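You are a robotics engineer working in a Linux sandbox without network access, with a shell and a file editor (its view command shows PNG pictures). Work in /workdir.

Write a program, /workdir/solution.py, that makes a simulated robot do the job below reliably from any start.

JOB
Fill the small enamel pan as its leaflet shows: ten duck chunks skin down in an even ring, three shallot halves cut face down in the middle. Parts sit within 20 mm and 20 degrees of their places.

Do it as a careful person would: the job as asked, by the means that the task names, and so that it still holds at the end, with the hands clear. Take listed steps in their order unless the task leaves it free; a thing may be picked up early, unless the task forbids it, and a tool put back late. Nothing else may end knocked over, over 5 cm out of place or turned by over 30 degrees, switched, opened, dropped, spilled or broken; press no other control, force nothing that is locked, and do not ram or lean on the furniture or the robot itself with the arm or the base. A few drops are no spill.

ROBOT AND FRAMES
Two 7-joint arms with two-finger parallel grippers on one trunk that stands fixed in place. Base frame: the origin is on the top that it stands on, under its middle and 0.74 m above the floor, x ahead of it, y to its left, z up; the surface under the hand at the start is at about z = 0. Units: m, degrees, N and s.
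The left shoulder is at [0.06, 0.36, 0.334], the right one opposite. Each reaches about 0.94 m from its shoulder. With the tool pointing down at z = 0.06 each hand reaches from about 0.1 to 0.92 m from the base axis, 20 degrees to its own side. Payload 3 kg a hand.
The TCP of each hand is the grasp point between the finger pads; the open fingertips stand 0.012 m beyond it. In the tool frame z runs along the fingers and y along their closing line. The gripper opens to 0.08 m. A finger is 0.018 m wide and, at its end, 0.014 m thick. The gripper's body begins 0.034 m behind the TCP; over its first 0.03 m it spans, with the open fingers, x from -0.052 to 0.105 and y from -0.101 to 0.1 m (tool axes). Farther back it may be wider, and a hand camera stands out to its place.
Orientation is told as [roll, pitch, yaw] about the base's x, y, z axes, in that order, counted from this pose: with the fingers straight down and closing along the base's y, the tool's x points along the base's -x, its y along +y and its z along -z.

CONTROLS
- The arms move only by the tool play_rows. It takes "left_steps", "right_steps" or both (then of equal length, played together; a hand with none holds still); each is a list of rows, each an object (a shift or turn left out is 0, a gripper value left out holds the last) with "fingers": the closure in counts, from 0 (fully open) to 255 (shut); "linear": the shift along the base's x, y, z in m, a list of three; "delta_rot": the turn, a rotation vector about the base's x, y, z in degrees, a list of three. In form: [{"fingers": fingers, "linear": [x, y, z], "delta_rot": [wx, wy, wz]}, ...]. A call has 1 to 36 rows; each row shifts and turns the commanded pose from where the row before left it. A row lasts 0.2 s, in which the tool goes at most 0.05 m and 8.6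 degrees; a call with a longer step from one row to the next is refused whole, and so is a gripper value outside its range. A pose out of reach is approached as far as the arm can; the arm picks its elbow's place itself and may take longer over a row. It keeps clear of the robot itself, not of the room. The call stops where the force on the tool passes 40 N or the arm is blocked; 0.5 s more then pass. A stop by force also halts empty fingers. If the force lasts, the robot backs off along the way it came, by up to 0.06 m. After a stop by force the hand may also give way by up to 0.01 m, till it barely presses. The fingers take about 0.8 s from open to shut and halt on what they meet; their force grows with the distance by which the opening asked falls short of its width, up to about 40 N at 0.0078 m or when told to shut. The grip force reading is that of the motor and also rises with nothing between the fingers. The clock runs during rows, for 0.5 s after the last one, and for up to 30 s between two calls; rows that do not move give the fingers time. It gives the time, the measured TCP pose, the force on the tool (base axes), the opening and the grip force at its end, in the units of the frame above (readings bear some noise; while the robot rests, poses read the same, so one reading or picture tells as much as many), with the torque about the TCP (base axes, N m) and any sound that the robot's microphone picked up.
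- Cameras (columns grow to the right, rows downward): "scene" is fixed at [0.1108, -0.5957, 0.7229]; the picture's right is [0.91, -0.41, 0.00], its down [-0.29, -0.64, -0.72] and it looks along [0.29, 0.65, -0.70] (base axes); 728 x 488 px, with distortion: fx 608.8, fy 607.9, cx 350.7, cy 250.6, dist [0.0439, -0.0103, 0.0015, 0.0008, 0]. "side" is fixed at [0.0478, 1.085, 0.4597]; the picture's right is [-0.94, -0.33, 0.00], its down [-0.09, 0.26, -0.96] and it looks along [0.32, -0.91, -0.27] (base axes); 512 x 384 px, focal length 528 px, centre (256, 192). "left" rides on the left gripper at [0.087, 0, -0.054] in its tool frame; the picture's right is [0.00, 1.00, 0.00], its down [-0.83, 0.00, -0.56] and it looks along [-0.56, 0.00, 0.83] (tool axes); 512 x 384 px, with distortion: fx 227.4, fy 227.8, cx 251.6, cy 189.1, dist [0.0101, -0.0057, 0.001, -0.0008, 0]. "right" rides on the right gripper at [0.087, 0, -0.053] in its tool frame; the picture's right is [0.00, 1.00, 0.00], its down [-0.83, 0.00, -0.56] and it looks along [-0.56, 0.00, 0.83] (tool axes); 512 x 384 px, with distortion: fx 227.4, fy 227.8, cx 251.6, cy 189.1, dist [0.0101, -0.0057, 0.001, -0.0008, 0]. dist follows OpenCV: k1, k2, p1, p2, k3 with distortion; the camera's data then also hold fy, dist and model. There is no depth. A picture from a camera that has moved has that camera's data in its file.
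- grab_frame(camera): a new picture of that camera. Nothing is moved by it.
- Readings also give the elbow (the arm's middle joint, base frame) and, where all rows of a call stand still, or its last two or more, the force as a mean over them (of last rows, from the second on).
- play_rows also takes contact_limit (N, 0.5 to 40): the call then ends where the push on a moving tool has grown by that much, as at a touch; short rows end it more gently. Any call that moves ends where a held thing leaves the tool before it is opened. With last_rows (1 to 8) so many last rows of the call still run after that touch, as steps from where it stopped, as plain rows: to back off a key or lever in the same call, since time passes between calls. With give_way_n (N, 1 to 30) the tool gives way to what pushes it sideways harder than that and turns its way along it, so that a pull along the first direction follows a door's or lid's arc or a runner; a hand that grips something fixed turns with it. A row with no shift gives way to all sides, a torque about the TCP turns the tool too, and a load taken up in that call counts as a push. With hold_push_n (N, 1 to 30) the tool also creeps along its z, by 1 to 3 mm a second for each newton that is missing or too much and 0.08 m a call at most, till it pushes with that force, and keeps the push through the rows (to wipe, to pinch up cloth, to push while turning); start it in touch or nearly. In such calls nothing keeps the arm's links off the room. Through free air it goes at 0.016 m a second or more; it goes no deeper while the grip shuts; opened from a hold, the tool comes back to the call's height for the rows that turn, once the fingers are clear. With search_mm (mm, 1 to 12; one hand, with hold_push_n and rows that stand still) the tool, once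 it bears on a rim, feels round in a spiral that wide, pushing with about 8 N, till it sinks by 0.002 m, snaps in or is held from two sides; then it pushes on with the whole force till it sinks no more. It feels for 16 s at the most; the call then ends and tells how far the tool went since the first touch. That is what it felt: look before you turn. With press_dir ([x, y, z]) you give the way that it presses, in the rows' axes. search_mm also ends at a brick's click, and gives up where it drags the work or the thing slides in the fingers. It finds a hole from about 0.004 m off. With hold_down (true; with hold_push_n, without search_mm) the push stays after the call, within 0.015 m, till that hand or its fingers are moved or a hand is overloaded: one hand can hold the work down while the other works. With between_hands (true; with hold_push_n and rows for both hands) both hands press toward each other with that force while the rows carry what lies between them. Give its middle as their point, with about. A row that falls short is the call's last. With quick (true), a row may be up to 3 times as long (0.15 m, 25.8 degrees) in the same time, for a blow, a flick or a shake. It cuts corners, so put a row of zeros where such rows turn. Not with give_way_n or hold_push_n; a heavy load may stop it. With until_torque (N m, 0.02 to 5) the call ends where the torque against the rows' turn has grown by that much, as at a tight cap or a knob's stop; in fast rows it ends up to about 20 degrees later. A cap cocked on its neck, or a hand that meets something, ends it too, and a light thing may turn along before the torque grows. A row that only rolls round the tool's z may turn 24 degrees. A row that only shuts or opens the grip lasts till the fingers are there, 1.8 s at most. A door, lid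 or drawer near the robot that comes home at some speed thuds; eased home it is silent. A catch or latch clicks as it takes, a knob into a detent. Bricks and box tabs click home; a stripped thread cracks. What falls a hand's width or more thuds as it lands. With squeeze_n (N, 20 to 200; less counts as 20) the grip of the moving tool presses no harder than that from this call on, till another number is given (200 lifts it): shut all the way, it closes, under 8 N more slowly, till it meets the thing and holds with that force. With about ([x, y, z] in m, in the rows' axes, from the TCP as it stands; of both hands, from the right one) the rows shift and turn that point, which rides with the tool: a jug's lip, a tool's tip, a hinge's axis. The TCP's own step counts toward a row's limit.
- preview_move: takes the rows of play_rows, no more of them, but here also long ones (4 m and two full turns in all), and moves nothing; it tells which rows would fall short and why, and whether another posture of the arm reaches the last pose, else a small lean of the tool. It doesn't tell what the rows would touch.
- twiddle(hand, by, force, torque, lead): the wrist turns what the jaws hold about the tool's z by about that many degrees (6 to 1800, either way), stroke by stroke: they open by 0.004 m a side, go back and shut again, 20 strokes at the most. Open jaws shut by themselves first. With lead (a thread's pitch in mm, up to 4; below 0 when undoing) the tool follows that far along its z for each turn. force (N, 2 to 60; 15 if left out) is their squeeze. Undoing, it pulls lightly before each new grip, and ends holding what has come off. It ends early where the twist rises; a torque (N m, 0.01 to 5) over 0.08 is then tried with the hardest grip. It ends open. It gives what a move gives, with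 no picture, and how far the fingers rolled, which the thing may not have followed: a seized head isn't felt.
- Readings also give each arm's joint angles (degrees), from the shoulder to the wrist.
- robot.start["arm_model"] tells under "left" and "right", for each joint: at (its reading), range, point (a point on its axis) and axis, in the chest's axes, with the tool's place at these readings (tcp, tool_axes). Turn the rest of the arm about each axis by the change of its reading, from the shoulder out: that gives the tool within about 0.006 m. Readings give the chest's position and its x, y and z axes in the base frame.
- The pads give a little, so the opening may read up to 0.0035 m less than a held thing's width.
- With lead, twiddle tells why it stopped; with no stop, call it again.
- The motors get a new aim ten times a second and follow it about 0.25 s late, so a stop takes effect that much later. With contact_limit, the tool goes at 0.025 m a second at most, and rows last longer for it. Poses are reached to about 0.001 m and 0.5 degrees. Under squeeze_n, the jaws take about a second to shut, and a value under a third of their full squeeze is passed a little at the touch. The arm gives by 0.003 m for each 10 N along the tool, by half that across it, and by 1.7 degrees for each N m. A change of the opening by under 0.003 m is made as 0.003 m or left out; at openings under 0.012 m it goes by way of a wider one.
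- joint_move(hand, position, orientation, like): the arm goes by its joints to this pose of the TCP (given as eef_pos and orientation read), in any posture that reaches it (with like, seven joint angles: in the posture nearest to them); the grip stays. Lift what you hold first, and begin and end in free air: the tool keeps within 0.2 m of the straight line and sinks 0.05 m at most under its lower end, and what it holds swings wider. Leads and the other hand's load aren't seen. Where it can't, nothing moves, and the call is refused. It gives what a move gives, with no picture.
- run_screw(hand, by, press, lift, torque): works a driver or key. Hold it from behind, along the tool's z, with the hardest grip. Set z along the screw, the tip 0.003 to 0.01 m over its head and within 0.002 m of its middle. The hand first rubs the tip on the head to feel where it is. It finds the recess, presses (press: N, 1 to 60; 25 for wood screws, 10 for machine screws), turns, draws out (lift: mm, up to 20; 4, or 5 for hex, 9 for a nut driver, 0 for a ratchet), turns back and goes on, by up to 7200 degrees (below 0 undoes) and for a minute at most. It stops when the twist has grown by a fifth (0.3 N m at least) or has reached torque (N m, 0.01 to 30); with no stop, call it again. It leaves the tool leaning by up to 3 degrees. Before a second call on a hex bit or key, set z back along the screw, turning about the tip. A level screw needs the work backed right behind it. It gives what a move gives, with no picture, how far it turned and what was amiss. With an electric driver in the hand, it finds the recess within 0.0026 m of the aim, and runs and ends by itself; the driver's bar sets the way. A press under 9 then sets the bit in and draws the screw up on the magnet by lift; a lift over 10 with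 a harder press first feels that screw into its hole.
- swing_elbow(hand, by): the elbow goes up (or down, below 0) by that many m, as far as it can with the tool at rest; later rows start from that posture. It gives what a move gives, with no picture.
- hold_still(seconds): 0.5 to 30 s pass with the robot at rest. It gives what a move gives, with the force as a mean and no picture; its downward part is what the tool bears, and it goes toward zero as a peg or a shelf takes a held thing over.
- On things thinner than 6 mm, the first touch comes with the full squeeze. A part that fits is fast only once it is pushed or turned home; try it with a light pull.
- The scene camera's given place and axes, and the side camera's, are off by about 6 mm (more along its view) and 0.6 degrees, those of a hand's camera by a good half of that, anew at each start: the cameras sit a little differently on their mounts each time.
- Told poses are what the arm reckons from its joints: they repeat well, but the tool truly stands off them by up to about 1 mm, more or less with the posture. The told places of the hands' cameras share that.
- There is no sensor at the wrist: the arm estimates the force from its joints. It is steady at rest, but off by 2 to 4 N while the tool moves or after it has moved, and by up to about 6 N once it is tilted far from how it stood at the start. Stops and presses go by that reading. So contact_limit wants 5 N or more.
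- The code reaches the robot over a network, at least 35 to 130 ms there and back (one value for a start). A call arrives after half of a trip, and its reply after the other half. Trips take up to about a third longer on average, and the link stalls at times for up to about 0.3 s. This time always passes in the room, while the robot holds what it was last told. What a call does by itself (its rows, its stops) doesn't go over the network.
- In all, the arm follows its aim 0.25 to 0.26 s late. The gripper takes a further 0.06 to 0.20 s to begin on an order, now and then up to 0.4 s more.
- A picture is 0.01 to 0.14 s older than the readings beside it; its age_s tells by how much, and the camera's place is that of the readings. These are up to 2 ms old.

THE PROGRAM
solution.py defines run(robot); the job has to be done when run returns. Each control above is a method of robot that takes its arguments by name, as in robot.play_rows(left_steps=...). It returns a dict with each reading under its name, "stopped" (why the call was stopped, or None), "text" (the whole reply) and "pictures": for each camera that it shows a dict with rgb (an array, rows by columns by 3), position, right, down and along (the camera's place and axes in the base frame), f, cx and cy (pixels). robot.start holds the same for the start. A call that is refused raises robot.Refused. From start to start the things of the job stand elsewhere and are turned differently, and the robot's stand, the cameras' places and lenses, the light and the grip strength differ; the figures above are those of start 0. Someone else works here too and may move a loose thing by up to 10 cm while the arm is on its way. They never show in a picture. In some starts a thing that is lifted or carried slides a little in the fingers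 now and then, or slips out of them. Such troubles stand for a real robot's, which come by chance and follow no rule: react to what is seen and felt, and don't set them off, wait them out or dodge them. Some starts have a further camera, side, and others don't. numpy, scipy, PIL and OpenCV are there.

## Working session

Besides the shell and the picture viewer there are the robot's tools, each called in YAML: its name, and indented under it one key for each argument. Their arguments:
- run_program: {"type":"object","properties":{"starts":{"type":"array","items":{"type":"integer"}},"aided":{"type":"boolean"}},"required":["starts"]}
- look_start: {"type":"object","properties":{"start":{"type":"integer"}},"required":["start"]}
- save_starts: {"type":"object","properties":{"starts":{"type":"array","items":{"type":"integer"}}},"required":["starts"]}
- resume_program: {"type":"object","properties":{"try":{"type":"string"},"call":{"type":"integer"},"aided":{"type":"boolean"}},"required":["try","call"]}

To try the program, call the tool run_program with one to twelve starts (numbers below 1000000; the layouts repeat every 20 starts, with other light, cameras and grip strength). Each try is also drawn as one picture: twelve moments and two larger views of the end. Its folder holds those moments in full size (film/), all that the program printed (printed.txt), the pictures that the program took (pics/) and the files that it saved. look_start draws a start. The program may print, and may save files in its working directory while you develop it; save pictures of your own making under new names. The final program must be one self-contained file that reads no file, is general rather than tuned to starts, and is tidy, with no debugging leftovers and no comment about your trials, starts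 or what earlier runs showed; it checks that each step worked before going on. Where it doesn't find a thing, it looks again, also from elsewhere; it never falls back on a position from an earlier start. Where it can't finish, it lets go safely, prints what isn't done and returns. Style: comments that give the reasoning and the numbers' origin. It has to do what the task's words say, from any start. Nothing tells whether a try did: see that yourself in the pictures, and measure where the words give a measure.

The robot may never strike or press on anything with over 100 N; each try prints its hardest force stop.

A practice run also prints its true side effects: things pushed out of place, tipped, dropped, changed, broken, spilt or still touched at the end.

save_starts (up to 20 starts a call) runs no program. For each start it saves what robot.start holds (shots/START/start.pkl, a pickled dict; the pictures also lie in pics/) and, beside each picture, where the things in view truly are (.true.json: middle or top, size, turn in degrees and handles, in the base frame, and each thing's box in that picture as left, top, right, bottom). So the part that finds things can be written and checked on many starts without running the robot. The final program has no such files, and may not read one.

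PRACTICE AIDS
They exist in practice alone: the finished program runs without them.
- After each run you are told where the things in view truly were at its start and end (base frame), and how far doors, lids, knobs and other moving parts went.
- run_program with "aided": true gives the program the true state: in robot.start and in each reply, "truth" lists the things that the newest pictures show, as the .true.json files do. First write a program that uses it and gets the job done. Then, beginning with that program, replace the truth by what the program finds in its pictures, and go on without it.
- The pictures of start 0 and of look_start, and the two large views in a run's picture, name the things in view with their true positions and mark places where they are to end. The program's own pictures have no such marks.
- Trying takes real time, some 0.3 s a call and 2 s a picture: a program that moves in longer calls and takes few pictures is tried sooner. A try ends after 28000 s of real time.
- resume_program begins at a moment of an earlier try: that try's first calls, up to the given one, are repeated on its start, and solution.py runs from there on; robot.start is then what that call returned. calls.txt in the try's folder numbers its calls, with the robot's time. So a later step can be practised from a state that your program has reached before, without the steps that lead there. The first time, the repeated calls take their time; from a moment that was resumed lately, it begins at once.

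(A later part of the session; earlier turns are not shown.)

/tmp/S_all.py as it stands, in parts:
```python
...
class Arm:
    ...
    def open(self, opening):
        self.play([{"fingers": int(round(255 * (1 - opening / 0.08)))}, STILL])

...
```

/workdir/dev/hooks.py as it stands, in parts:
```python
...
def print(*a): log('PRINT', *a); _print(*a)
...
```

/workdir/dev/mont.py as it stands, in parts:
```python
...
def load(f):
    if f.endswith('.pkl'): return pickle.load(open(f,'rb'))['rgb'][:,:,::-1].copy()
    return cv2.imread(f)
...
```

run_program:
  starts: [28]
  aided: true

```text
start 28: the program ran to its end; ended at 66 s after 270 calls; force stops 0; side effects: none; picture: runs/014_start28/film.png
truly, at the start (base frame, m): small enamel pan middle [0.362, 0.105, 0.022], turned -89.0 degrees; smoked duck chunk middle [0.214, 0.332, 0.022], turned 98.0 degrees; smoked duck chunk middle [0.25, 0.279, 0.022], turned -82.0 degrees; smoked duck chunk middle [0.288, 0.331, 0.022], turned 90.0 degrees; smoked duck chunk middle [0.324, 0.278, 0.022], turned 83.0 degrees; smoked duck chunk middle [0.362, 0.33, 0.022], turned -103.0 degrees; smoked duck chunk middle [0.398, 0.277, 0.022], turned 86.0 degrees; smoked duck chunk middle [0.218, -0.138, 0.022], turned 86.0 degrees; smoked duck chunk middle [0.257, -0.088, 0.022], turned -104.0 degrees; smoked duck chunk middle [0.292, -0.141, 0.022], turned 76.0 degrees; smoked duck chunk middle [0.331, -0.09, 0.022], turned 102.0 degrees; halved shallot middle [0.366, -0.143, 0.02], turned 88.0 degrees; halved shallot middle [0.405, -0.092, 0.02], turned 138.0 degrees; halved shallot middle [0.44, -0.183, 0.016], turned 82.0 degrees; duck pan leaflet middle [0.631, 0.071, 0.133], turned -92.0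 degrees; pasta press leaflet middle [0.619, -0.39, 0.133], turned -90.0 degrees
truly, at the end (base frame, m): small enamel pan middle [0.362, 0.105, 0.022], turned -89.0 degrees; smoked duck chunk middle [0.214, 0.332, 0.022], turned 98.0 degrees; smoked duck chunk middle [0.25, 0.279, 0.022], turned -82.0 degrees; smoked duck chunk middle [0.288, 0.331, 0.022], turned 90.0 degrees; smoked duck chunk middle [0.324, 0.278, 0.022], turned 83.0 degrees; smoked duck chunk middle [0.362, 0.33, 0.022], turned -103.0 degrees; smoked duck chunk middle [0.398, 0.277, 0.022], turned 86.0 degrees; smoked duck chunk middle [0.218, -0.138, 0.022], turned 86.0 degrees; smoked duck chunk middle [0.257, -0.088, 0.022], turned -104.0 degrees; smoked duck chunk middle [0.292, -0.141, 0.022], turned 76.0 degrees; smoked duck chunk middle [0.331, -0.09, 0.022], turned 102.0 degrees; halved shallot middle [0.366, -0.143, 0.02], turned 88.0 degrees; halved shallot middle [0.405, -0.092, 0.02], turned 138.0 degrees; halved shallot middle [0.44, -0.183, 0.016], turned 82.0 degrees; narrow walnut board middle [0.33, -0.116, 0.005], turned -92.0 degrees; duck pan leaflet middle [0.631, 0.071, 0.133], turned -92.0 degrees
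```

```bash
cd /workdir && cat runs/014_start28/log.txt | tail -4; python3 - <<'E'
import pickle,collections
o=pickle.load(open('/workdir/runs/014_start28/sweeps.pkl','rb'))
T=collections.defaultdict(str)
ab={'other arm':'o',"robot's body":'b','ok':''}
for k,a,az,y,p,z,r,why,yy in o: T[(z,y,p,)]+=f"{'|' if az==-50 else ''}{r*1000:.0f}{ab.get(why,why.replace('joint ','j').replace(', ','')[:5]):5s}"
for k,v in T.items(): print(k,v)
E
```

```text
[33|20] 36 [-35.1, -34.5, -0.9, 138.8, -0.4, 75.5, -5.8] [-0.032, 0.2968, 0.6409]
[41|40] 60 [-59.7, -34.3, -0.3, 138.5, -0.1, 76.0, -5.9] [0.0038, 0.265, 0.642]
[51|60] 90 [-91.7, -34.4, 1.3, 138.7, 0.8, 75.6, -6.6] [0.0649, 0.25, 0.6411]
[60|80] 120 [-116.3, -34.5, -3.0, 138.6, -1.8, 75.8, -4.2] [0.1049, 0.2581, 0.6409]
(0.028, 0, -28) |226b    234b    |218b    226b    |218b    234o    |218b    226o    |218b    226b    
(0.028, 0, -16) |210b    226b    |202b    226b    |202b    226o    |202b    226b    |202b    226b    
(0.028, 0, 0) |186b    210j46  |178b    210b    |178b    210b    |178b    210b    |178b    210b    
(0.028, 0, 16) |186j4   186b    |162b    186b    |162b    186b    |162b    186b    |162b    186b    
(0.028, 0, 36) |146b    154b    |146b    154b    |146b    154b    |146b    154b    |146b    154b    
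(0.028, 0, 48) |146b    130b    |146b    400the a|146b    400the a|146b    400the a|146b    400the a
(0.028, 180, -28) |154j4   154j47  |154b    130b    |154b    130b    |154b    130b    |154b    130b    
(0.028, 180, -16) |186j4   194j47  |162b    146b    |162b    146b    |162b    146b    |162b    146b    
(0.028, 180, 0) |178b    162b    |186b    154b    |186b    162o    |186b    170o    |186b    154b    
(0.028, 180, 16) |202b    186b    |210b    194o    |210b    218o    |210b    218o    |210b    186o    
(0.028, 180, 36) |226b    400j4   |234b    242b    |234b    242b    |234b    242b    |234b    242b    
(0.028, 180, 48) |242b    400j46  |234b    290b    |234b    290b    |234b    290b    |234b    290b    
(0.028, 90, -28) |186j4   194b    |138b    194b    |138b    194b    |138b    194b    |138b    194b    
(0.028, 90, 0) |226b    202b    |170o    202b    |162o    202b    |154b    202b    |154b    202b    
(0.028, 90, 28) |226b    210b    |210o    400the a|202o    400the a|202o    400the a|202b    400the a
(0.028, -90, -28) |210b    210b    |226b    400the a|226b    400the a|226b    400the a|226b    400the a
(0.028, -90, 0) |178b    202b    |170o    202b    |170o    202b    |170b    202b    |170b    202b    
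(0.028, -90, 28) |154b    194b    |154b    194b    |154b    194b    |154b    194b    |154b    194b    
(0.1, 0, 0) |194o    218o    |194o    218o    |178b    202b    |178b    202b    
(0.1, 90, 0) |194o    218o    |194o    210b    |162o    202b    |154b    202b    
(0.1, 180, 0) |194o    202o    |194o    194o    |178b    194o    |178b    170o    
(0.2, 0, 0) |194o    210o    |210o    218o    |202o    202o    |202o    218o    
(0.2, 90, 0) |194o    218o    |194o    234o    |170o    234o    |202o    202o    
(0.2, 180, 0) |210o    202o    |234o    194o    |210o    194o    |202o    194o    
(0.3, 0, 0) |210o    226o    |234o    250o    |218o    258o    |226o    274o    
(0.3, 90, 0) |210o    218o    |202o    250o    |202o    250o    |226o    266o    
(0.3, 180, 0) |202o    170o    |234o    194o    |218o    210o    |226o    258o    
```

```bash
cd /workdir && ls -la . src dev runs && wc -l src/*.py && cat dev/build.sh dev/sum.sh
```

```text
.:
total 96
drwxr-xr-x  8 agent agent  4096 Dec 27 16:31 .
drwxr-xr-x 22 root  root   4096 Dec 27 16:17 ..
drwxr-xr-x  2 agent agent  4096 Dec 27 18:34 dev
drwxr-xr-x  2 agent agent  4096 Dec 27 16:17 pics
drwxr-xr-x 35 agent agent  4096 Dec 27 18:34 runs
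drwxr-xr-x 22 agent agent  4096 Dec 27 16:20 shots
-rw-r--r--  1 agent agent 63267 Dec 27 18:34 solution.py
drwxr-xr-x  2 agent agent  4096 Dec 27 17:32 src
drwxr-xr-x  3 agent agent  4096 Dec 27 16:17 start0

dev:
total 72
drwxr-xr-x 2 agent agent 4096 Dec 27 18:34 .
drwxr-xr-x 8 agent agent 4096 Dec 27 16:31 ..
-rw-r--r-- 1 agent agent  492 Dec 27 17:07 aided.py
-rw-r--r-- 1 agent agent 1921 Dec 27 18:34 base_probe.py
-rw-r--r-- 1 agent agent  120 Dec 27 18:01 build.sh
-rw-r--r-- 1 agent agent  500 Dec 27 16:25 cam.py
-rw-r--r-- 1 agent agent 2271 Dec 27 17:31 cast.py
-rw-r--r-- 1 agent agent 1591 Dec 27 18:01 data.py
-rw-r--r-- 1 agent agent 1874 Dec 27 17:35 ev1.py
-rw-r--r-- 1 agent agent  787 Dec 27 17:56 ev2.py
-rw-r--r-- 1 agent agent 4046 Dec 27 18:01 hooks.py
-rw-r--r-- 1 agent agent 1488 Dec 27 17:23 kin.py
-rw-r--r-- 1 agent agent  672 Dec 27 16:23 mont.py
-rw-r--r-- 1 agent agent 1298 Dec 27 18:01 pdata.py
-rw-r--r-- 1 agent agent 2904 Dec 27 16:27 plib.py
-rw-r--r-- 1 agent agent 1120 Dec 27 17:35 show.py
-rw-r--r-- 1 agent agent 1281 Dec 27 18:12 sum.sh
-rw-r--r-- 1 agent agent 1199 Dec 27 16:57 survey_probe.py

runs:
total 140
drwxr-xr-x 35 agent agent 4096 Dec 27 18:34 .
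drwxr-xr-x  8 agent agent 4096 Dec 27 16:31 ..
drwxr-xr-x  3 agent agent 4096 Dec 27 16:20 002_start1
drwxr-xr-x  4 agent agent 4096 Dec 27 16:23 003_start0
drwxr-xr-x  4 agent agent 4096 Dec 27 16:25 004_start0
drwxr-xr-x  4 agent agent 4096 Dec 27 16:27 005_start0
drwxr-xr-x  4 agent agent 4096 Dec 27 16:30 006_start0
drwxr-xr-x  4 agent agent 4096 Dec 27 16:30 006_start1
drwxr-xr-x  4 agent agent 4096 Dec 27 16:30 006_start10
drwxr-xr-x  4 agent agent 4096 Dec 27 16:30 006_start11
drwxr-xr-x  4 agent agent 4096 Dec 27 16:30 006_start12
drwxr-xr-x  4 agent agent 4096 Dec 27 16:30 006_start16
drwxr-xr-x  4 agent agent 4096 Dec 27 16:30 006_start18
drwxr-xr-x  4 agent agent 4096 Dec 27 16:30 006_start2
drwxr-xr-x  4 agent agent 4096 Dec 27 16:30 006_start4
drwxr-xr-x  4 agent agent 4096 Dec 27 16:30 006_start8
drwxr-xr-x  4 agent agent 4096 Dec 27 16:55 007_start1
drwxr-xr-x  4 agent agent 4096 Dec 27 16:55 007_start13
drwxr-xr-x  4 agent agent 4096 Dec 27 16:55 007_start16
drwxr-xr-x  4 agent agent 4096 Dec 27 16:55 007_start2
drwxr-xr-x  4 agent agent 4096 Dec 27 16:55 007_start5
drwxr-xr-x  4 agent agent 4096 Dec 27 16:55 007_start8
drwxr-xr-x  4 agent agent 4096 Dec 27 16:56 008_start1
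drwxr-xr-x  4 agent agent 4096 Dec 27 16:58 009_start1
drwxr-xr-x  4 agent agent 4096 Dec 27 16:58 009_start13
drwxr-xr-x  4 agent agent 4096 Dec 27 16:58 009_start16
drwxr-xr-x  4 agent agent 4096 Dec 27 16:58 009_start8
drwxr-xr-x  4 agent agent 4096 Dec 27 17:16 010_start1
drwxr-xr-x  4 agent agent 4096 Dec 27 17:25 011_start1
drwxr-xr-x  4 agent agent 4096 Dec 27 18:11 012_start1
drwxr-xr-x  4 agent agent 4096 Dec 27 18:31 013_start24
drwxr-xr-x  4 agent agent 4096 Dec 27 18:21 013_start28
drwxr-xr-x  4 agent agent 4096 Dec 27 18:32 013_start31
drwxr-xr-x  4 agent agent 4096 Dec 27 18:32 013_start36
drwxr-xr-x  4 agent agent 4096 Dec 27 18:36 014_start28

src:
total 84
drwxr-xr-x 2 agent agent  4096 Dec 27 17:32 .
drwxr-xr-x 8 agent agent  4096 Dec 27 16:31 ..
-rw-r--r-- 1 agent agent   997 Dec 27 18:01 a_head.py
-rw-r--r-- 1 agent agent  4169 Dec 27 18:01 b_view.py
-rw-r--r-- 1 agent agent  7017 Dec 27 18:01 c_pan.py
-rw-r--r-- 1 agent agent  4541 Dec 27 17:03 d_room.py
-rw-r--r-- 1 agent agent 10917 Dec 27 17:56 e_part.py
-rw-r--r-- 1 agent agent  7471 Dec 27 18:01 f_arm.py
-rw-r--r-- 1 agent agent  7184 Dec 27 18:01 g_scene.py
-rw-r--r-- 1 agent agent  6688 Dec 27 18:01 h_plan.py
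-rw-r--r-- 1 agent agent  8316 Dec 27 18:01 i_job.py
   40 src/a_head.py
   81 src/b_view.py
  128 src/c_pan.py
   84 src/d_room.py
  185 src/e_part.py
  150 src/f_arm.py
  130 src/g_scene.py
  125 src/h_plan.py
  168 src/i_job.py
 1091 total
cd /workdir && cat src/*.py dev/hooks.py > solution.py && python3 -c "import ast;ast.parse(open('solution.py').read())"
for d in "$@"; do echo "== $d: $(grep -c PLAN.v $d/log.txt) plans, $(grep -c unreach $d/log.txt) unreachable, lowest elbow $(grep -o 'elbow 0.[0-9]*' $d/log.txt | sort | head -1)"
python3 - $d <<'P'
import sys,re
L=open(sys.argv[1]+'/log.txt').read().splitlines()
for l in L:
    s=False
    if any(k in l for k in ('PRINT','STOP','SOUND','NONE','KIND','refused')): s=True
    if 'SURVEY' in l:
        m=re.search(r'm (\[.*?\])',l); ms=eval(m.group(1)); es=eval(l[m.end():].strip() or '[]')
        bad=[e for e in es if 'KIND' in e or max(map(abs,eval(e.split(']')[0]+']')))>3 or int(e.split(']')[1].split()[0])>8]
        print(l[:m.start()],'min m',min(ms,default=0),bad)
    if 'PLAN v' in l and float(re.search(r'cost (\S+)',l).group(1))>(0.9 if 'pan0' in l else 0.2): s=True
    if 'PLAN v' in l and 'tip0 pan0' in l: s=True
    if ' see ' in l:
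        if float(re.search(r' m(\S+)',l).group(1))<1.6: s=True
        m=re.search(r'ERR (\[.*?\]) (\d+)',l)
        if m and (max(map(abs,eval(m.group(1))))>3 or int(m.group(2))>10): s=True
        m=re.search(r'(\[[-\d, ]*\]) (\[[-\d, ]*\])',l)
        if max(map(abs,eval(m.group(1))))>6 or max(map(abs,eval(m.group(2))))>14: s=True
    if ' lower ' in l and float(l.split()[2])>0.004: s=True
    if s: print(l[:230])
P
done
```

```bash
cd /workdir && cat src/a_head.py src/b_view.py src/c_pan.py src/d_room.py
```

```text
"""Fill the enamel pan as its leaflet shows: three shallot halves, then ten duck chunks."""
import contextlib
import itertools
from dataclasses import dataclass

import cv2
import numpy as np
from scipy import fft, ndimage
from scipy.optimize import least_squares
from scipy.spatial import ConvexHull
from scipy.spatial.transform import Rotation

UP = np.array([0.0, 0.0, 1.0])
TOOL_DOWN = np.diag([-1.0, 1.0, -1.0])


def turn(rotvec):
    return Rotation.from_rotvec(rotvec).as_matrix()


def turn_z(degrees):
    c, s = np.cos(np.radians(degrees)), np.sin(np.radians(degrees))
    return np.array([[c, -s, 0], [s, c, 0], [0, 0, 1.0]])


def turn_y(degrees):
    c, s = np.cos(np.radians(degrees)), np.sin(np.radians(degrees))
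    return np.array([[c, 0, s], [0, 1.0, 0], [-s, 0, c]])


def heading(degrees):
    return turn_z(degrees)[:, 0]


def bearing(v):
    return np.degrees(np.arctan2(v[1], v[0]))


def wrap(degrees, period=360):
    return (degrees + period / 2) % period - period / 2


class View:
    """One picture of a hand camera, with the geometry to go between pixels and the base frame."""

    def __init__(self, picture, opening, mount):
        self.rgb = np.ascontiguousarray(picture["rgb"])
        self.told_place = np.array(picture["position"], float)
        self.told_axes = np.column_stack([picture[k] for k in ("right", "down", "along")])
        self.focal = np.array([picture["f"], picture.get("fy", picture["f"])])
        self.middle = np.array([picture["cx"], picture["cy"]])
        self.dist = np.array(picture.get("dist", np.zeros(5)), float)
        self.remount(mount)
        self.open = self.unblocked(opening)

    def remount(self, mount):
        """mount: the camera's true shift (m) and turn (rad) from its told pose, in its own axes."""
        self.place = self.told_place + self.told_axes @ mount[:3]
        self.axes = self.told_axes @ turn(mount[3:])

    def pixels(self, local):
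        depth = np.maximum(local[..., 2], 1e-3)
        x, y = np.clip(local[..., 0] / depth, -2, 2), np.clip(local[..., 1] / depth, -2, 2)
        k1, k2, p1, p2, _ = self.dist
        r2 = np.minimum(x * x + y * y, 2.5)
        gain = 1 + k1 * r2 + k2 * r2 * r2
        bent = np.stack([x * gain + 2 * p1 * x * y + p2 * (r2 + 2 * x * x),
                         y * gain + p1 * (r2 + 2 * y * y) + 2 * p2 * x * y], -1)
        return bent * self.focal + self.middle

    def project(self, points):
        return self.pixels((points - self.place) @ self.axes)

    def matrix(self):
        return np.array([[self.focal[0], 0, self.middle[0]], [0, self.focal[1], self.middle[1]], [0, 0, 1]])

    def local_rays(self, pixels):
        flat = cv2.undistortPoints(np.asarray(pixels, float).reshape(-1, 1, 2), self.matrix(), self.dist)[:, 0]
        rays = np.column_stack([flat, np.ones(len(flat))])
        return rays / np.linalg.norm(rays, axis=1, keepdims=True)

    def on_plane(self, pixels, z):
        rays = self.local_rays(pixels) @ self.axes.T
        return self.place + rays * ((z - self.place[2]) / np.minimum(rays[:, 2:], -1e-3))

    def unblocked(self, opening):
        """1 where the camera sees past palm, fingers and what they hold, with room for the mount's error."""
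        mask = np.ones(self.rgb.shape[:2], np.uint8)
        camera = np.array([0.087, 0, -0.054])
        axes = np.array([[0, 1, 0], [-0.829, 0, -0.559], [-0.559, 0, 0.829]]).T
        solids = [box_skin((-0.02, -0.1, -0.06), (0.02, 0.1, -0.034), 1)]
        for side, ends in itertools.product((1, -1), ((0.012, -0.004), (-0.004, -0.022), (-0.022, -0.034))):
            solids.append((np.vstack([finger_section(z) for z in ends]) + (0, opening / 2, 0)) * (1, side, 1))
        if opening < 0.035:
            solids.append(box_skin((-0.018, -0.016, -0.008), (0.018, 0.016, 0.024), 1))
        for points in solids:
            padded = (points[:, None] + box_skin([-0.004] * 3, [0.004] * 3, 1)).reshape(-1, 3)
            cv2.fillConvexPoly(mask, cv2.convexHull(self.pixels((padded - camera) @ axes).astype(np.int32)), 0)
        return mask

    def sample(self, image, points):
        """The image's values at a grid of base points (rows, columns, 3); 0 outside the picture."""
        where = self.project(points).astype(np.float32)
        return cv2.remap(image, where, None, cv2.INTER_LINEAR)


def finger_section(z):
    """Points round a shut finger at the tool's z. It is 14.5 mm thick at the pad and slants out above it."""
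    inner, outer, half = (np.interp(z, (-0.022, -0.004), ends) for ends in ((0.009, 1e-6), (0.026, 0.0145), (0.0105, 0.009)))
    return np.array([(x, y, z) for x in np.linspace(-half, half, 4) for y in np.linspace(inner, outer, 3)])


def box_skin(low, high, step):
    counts = np.ceil(np.subtract(high, low) / step).astype(int) + 1
    points = np.array(list(itertools.product(*map(np.linspace, low, high, counts))))
    return points[np.any(np.isclose(points, low) | np.isclose(points, high), axis=1)]


def plane_grid(low, high, step, z):
    x, y = np.meshgrid(np.arange(low[0], high[0], step), np.arange(low[1], high[1], step), indexing="ij")
    return np.stack([x, y, np.full_like(x, z)], -1)


# The pan: a black bead round the rim, and a white handle on either side.
RIM_RADIUS, RIM_Z, BEAD = 0.1165, 0.0425, 0.0022
HANDLE_Z = 0.038
HANDLE_LINE = np.array([(0.120, 0.038), (0.128, 0.034), (0.136, 0.029), (0.141, 0.018), (0.141, 0.006)])
HANDLE_LINE = np.vstack([HANDLE_LINE, HANDLE_LINE[::-1] * (1, -1)])
MOUNT_SPREAD = np.array([0.003] * 3 + [0.006] * 3)  # the hand cameras' stated error, m and rad
TOP_LOW, TOP_HIGH = np.array([0.0, -0.56]), np.array([0.76, 0.56])  # the part of the top that is watched
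CELL = 0.002
GRID = plane_grid(TOP_LOW, TOP_HIGH, CELL, 0.0)
AROUND = plane_grid((-0.16, -0.16), (0.161, 0.161), CELL, 0.0)  # a kernel wide enough for pan or board


def spot_pan(views):
    """The pan's middle to a few mm: where a circle of the rim's size goes from bright to dark."""
    slopes = 0
    for view in views:
        level = np.log(view.sample(view.rgb[..., 1], GRID + RIM_Z * UP) + np.float32(20))
        seen = cv2.erode(view.sample(view.open, GRID + RIM_Z * UP), np.ones((5, 5), np.uint8))
        slope = np.stack(np.gradient(level)) * seen
        slopes = slopes + slope / np.maximum(np.hypot(*slope), 0.25)
    disc = cv2.GaussianBlur(np.float32(np.linalg.norm(AROUND, axis=2) < RIM_RADIUS - BEAD), (0, 0), 1)
    votes = sum(cv2.filter2D(slope, -1, inward, borderType=cv2.BORDER_CONSTANT)
                for slope, inward in zip(slopes, np.gradient(disc)))
    return GRID[np.unravel_index(np.argmax(votes), votes.shape)][:2]


def rim_rays(view, middle):
    """Rays, in the camera's axes, to where the enamel meets the bead."""
    angles = np.radians(np.arange(0, 360, 3))
    outward = np.column_stack([np.cos(angles), np.sin(angles), 0 * angles])
    radii = RIM_RADIUS - BEAD + np.arange(-0.009, 0.009, 0.0003)
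    points = np.append(middle, RIM_Z) + outward[:, None] * radii[:, None]
    level = ndimage.gaussian_filter1d(view.sample(view.rgb[..., 1].astype(np.float32), points), 2, axis=1)
    edge = np.argmin(np.gradient(level, axis=1)[:, 8:-8], axis=1) + 8
    rows = np.arange(len(angles))
    good = view.sample(view.open, points).all(axis=1) & (level[rows, edge + 6] < 0.7 * level[rows, edge - 6])
    return view.local_rays(view.project(points[rows, edge][good])) if good.any() else np.zeros((0, 3))


def rim_misses(view, rays, middle):
    """By how much each ray misses grazing the bead on its inner side."""
    rays = rays @ view.axes.T
    hits = (view.place + rays * (RIM_Z - view.place[2]) / rays[:, 2:])[:, :2] - middle
    radius = np.linalg.norm(hits, axis=1)
    slant = np.sum(hits * rays[:, :2], axis=1) / radius / rays[:, 2]
    return (radius - RIM_RADIUS) / np.hypot(1, slant) + BEAD


def find_pan(views, last_yaw):
    """The pan's middle and the bearing of the handle nearer to last_yaw, or None if too little shows."""
    middle = spot_pan(views)
    for _ in range(2):
        rays = [rim_rays(view, middle) for view in views]
        if sum(map(len, rays)) < 40:
            return None
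        fit = least_squares(lambda m: np.concatenate([rim_misses(v, r, m) for v, r in zip(views, rays)]),
                            middle, loss="cauchy", f_scale=0.0007)
        middle = fit.x
    if np.sum(np.abs(fit.fun) < 0.0015) < 36:  # 108 degrees of rim
        return None
    yaws = last_yaw + np.arange(-90, 90, 0.5)
    turns = np.array([turn_z(yaw)[:2, :2] for yaw in np.concatenate([yaws, yaws + 180])])
    side = np.gradient(HANDLE_LINE, axis=0) @ [[0, -1], [1, 0]]
    side *= 0.007 / np.linalg.norm(side, axis=1, keepdims=True)
    ridge = 0
    for view in views:
        levels, seen = [], 1
        for line in (HANDLE_LINE, HANDLE_LINE + side, HANDLE_LINE - side):
            flat = middle + np.einsum("nij,kj->nki", turns, line)
            points = np.concatenate([flat, np.full(flat.shape[:2] + (1,), HANDLE_Z)], -1)
            levels.append(np.log(view.sample(view.rgb[..., 2], points) + 20.0))  # wood has little blue
            seen = seen * view.sample(view.open, points)
        ridge = ridge + np.mean(np.clip(levels[0] - np.maximum(levels[1], levels[2]), 0, 1) * seen, axis=1)
    ridge = ndimage.gaussian_filter1d(ridge.reshape(2, -1).sum(axis=0), 2, mode="wrap")
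    return (middle, yaws[np.argmax(ridge)]) if ridge.max() > 0.25 else None


def pan_stays(view, middle):
    """Whether the stretch of rim in one close picture lies within 3 mm of where it was."""
    rays = rim_rays(view, middle)
    return np.sum(np.abs(rim_misses(view, rays, middle)) < 0.003) > max(15, 0.7 * len(rays))


def calibrate(views):
    """One camera's mount, or None: rays to what two pictures share must meet, and the rim have its size."""
    low, high, step = np.array([0.05, -0.5]), np.array([0.7, 0.5]), 0.001
    grid = plane_grid(low, high, step, 0.01)
    sift, found = cv2.SIFT_create(1500, contrastThreshold=0.015), []
    for view in views:
        # Laid flat on the top, all pictures show a feature at one size and turn.
        flat = view.sample(cv2.cvtColor(view.rgb, cv2.COLOR_RGB2GRAY), grid)
        mask = cv2.erode(view.sample(view.open, grid), np.ones((9, 9), np.uint8))
        keys, marks = sift.detectAndCompute(flat, mask)
        if len(keys) < 2:
            return None
        spots = np.array([key.pt[::-1] for key in keys]) * step + low
        pixels = view.project(np.column_stack([spots, np.full(len(spots), 0.01)]))
        found.append((spots, np.array([key.angle for key in keys]), marks, view.local_rays(pixels)))
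    pairs = []
    for i, j in itertools.combinations(range(len(views)), 2):
        (spots_i, turns_i, marks_i, rays_i), (spots_j, turns_j, marks_j, rays_j) = found[i], found[j]
        alike = (np.linalg.norm(spots_i[:, None] - spots_j, axis=2) < 0.05) & (
            np.abs(wrap(turns_i[:, None] - turns_j)) < 25)
        kept = [(m[0].queryIdx, m[0].trainIdx)
                for m in cv2.BFMatcher().knnMatch(marks_i, marks_j, k=2, mask=alike.astype(np.uint8))
                if len(m) == 2 and m[0].distance < min(0.7 * m[1].distance, 250)]
        if kept:
            a, b = np.array(kept).T
            pairs.append((views[i], rays_i[a], views[j], rays_j[b]))

    def misses(x):
        """In units of their expected size: 0.7 mm, a pixel at the survey's distance."""
        for view in views:
            view.remount(x[:6] * MOUNT_SPREAD)
        gaps = [rim_misses(view, rays, middle + x[6:] / 1000) for view, rays in zip(views, rims)]
        for one, rays_one, two, rays_two in pairs:
            across = np.cross(rays_one @ one.axes.T, rays_two @ two.axes.T)
            gaps.append(across @ (two.place - one.place) / np.linalg.norm(across, axis=1))
        return np.concatenate([x[:6], np.concatenate(gaps) / 0.0007])

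    middle, x = spot_pan(views), np.zeros(8)
    for loss in ("soft_l1", "cauchy"):
        rims = [rim_rays(view, middle + x[6:] / 1000) for view in views]
        x = least_squares(misses, x, loss=loss).x
    sound = np.sum(np.abs(misses(x)) < 2) > 500 and np.abs(x[:6]).max() < 6
    return x[:6] * MOUNT_SPREAD if sound else None


CEILING = 0.28  # above all that stands on the top; the leaflets are 0.265 m high
BOARD_HALF, BOARD_Z = np.array([0.14, 0.054]), 0.01


def on_board(points, board, margin=0.0):
    middle, yaw = board
    return np.all(np.abs((points[..., :2] - middle) @ turn_z(yaw)[:2, :2]) < BOARD_HALF - margin, axis=-1)


def find_boards(views):
    """The two boards as (middle, yaw). In light or shade, walnut's hue lies 15 degrees under the top's."""
    walnut, seen = 0, 0.5
    for view in views:
        red, green, blue = np.moveaxis(view.sample(cv2.blur(view.rgb, (3, 3)), GRID + BOARD_Z * UP) * 1.0, 2, 0)
        hue = np.degrees(np.arctan2(green - blue, red - green))
        free = view.sample(view.open, GRID + BOARD_Z * UP)
        wooden = (free > 0) & (red > 1.15 * green) & (green > blue)
        walnut = walnut + wooden * np.exp(-0.5 * ((hue - np.median(hue[wooden]) + 16) / 6) ** 2)
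        seen = seen + free
    yaws, votes = np.arange(-90, 90, 2.0), []
    for yaw in yaws:
        inside, near = on_board(AROUND, (0, yaw)), on_board(AROUND, (0, yaw), -0.012)
        votes.append(cv2.filter2D(np.float32(walnut / seen), -1, 2.0 * inside - near, borderType=cv2.BORDER_CONSTANT))
    votes, boards = np.array(votes), []
    for _ in range(2):
        k, i, j = np.unravel_index(np.argmax(votes), votes.shape)
        boards.append((GRID[i, j, :2], yaws[k]))
        votes[:, on_board(GRID, boards[-1], -0.05)] = 0
    return boards


def texture(view):
    """The picture's fine pattern at unit contrast, undistorted, with a fourth channel for 'seen'."""
    matrix = view.matrix()
    smaller = np.array([[0.75, 0, -0.125], [0, 0.75, -0.125], [0, 0, 1]]) @ matrix
    maps = cv2.initUndistortRectifyMap(matrix, view.dist, None, smaller, (384, 288), cv2.CV_32FC1)
    level = cv2.remap(cv2.GaussianBlur(np.log(view.rgb + np.float32(20)), (0, 0), 0.8), *maps, cv2.INTER_LINEAR)
    seen = cv2.erode(cv2.remap(view.open, *maps, cv2.INTER_NEAREST), np.ones((5, 5), np.uint8), borderValue=0)
    fine = level - cv2.GaussianBlur(level, (0, 0), 2.5)
    fine /= np.sqrt(cv2.GaussianBlur(np.sum(fine ** 2, axis=2), (0, 0), 2) + 0.015 ** 2)[..., None]
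    return smaller @ view.axes.T, np.dstack([fine * seen[..., None], seen.astype(np.float32)])


def stereo_heights(views):
    """A height map of all that stands on the top; what no two pictures see through counts as solid."""
    lenses, patterns = zip(*map(texture, views))
    back = cv2.WARP_INVERSE_MAP

    def from_plane(i, z):
        x, y, top = views[i].place
        return lenses[i] @ [[1, 0, -x], [0, 1, -y], [0, 0, z - top]]

    # Each pixel's height is the level at which its pattern best matches the nearest other pictures.
    surfaces = []
    for i, view in enumerate(views):
        spans = np.array([np.linalg.norm(other.place - view.place) for other in views])
        nearest = [j for j in np.argsort(spans) if spans[j] > 0.03][:6]
        best, surface = np.full((2, 288, 384), 0.2, np.float32)
        for z in view.place[2] - 1 / np.linspace(1 / (view.place[2] + 0.008), 1 / 0.14, 64):
            to_plane = np.linalg.inv(from_plane(i, z))
            others = sum(cv2.warpPerspective(patterns[j], from_plane(j, z) @ to_plane, (384, 288),
                                             flags=cv2.INTER_LINEAR | back) for j in nearest)
            match = cv2.transform(others * patterns[i], np.array([[1.0, 1, 1, 0]]))
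            match = cv2.GaussianBlur(match, (0, 0), 2) / (others[..., 3] + 1.5)
            surface[match > best] = z
            best = np.maximum(best, match)
        surfaces.append(np.where(best > 0.2, surface, np.float32(9)))

    # From the ceiling down, a column ends at its first solid cell or after its last free one.
    from_cells = [[0, CELL, TOP_LOW[0]], [CELL, 0, TOP_LOW[1]], [0, 0, 1]]
    heights, ended = np.full(GRID.shape[:2], CEILING, np.float32), np.zeros(GRID.shape[:2], bool)
    for z in np.arange(CEILING, 0, -0.003):
        free, solid = np.zeros((2,) + heights.shape, np.uint8)
        for i, surface in enumerate(surfaces):
            if z < views[i].place[2] - 0.05:
                seen = cv2.warpPerspective(surface, from_plane(i, z) @ from_cells, heights.shape[::-1],
                                           flags=cv2.INTER_NEAREST | back, borderValue=9)
                free += seen < z - 0.003
                solid += np.abs(seen - z) <= 0.003
        ended |= (solid >= 3) & (solid >= free)
        heights[~ended & (free >= 2) & (free > solid)] = z - 0.003
    return cv2.medianBlur(heights, 5)
```

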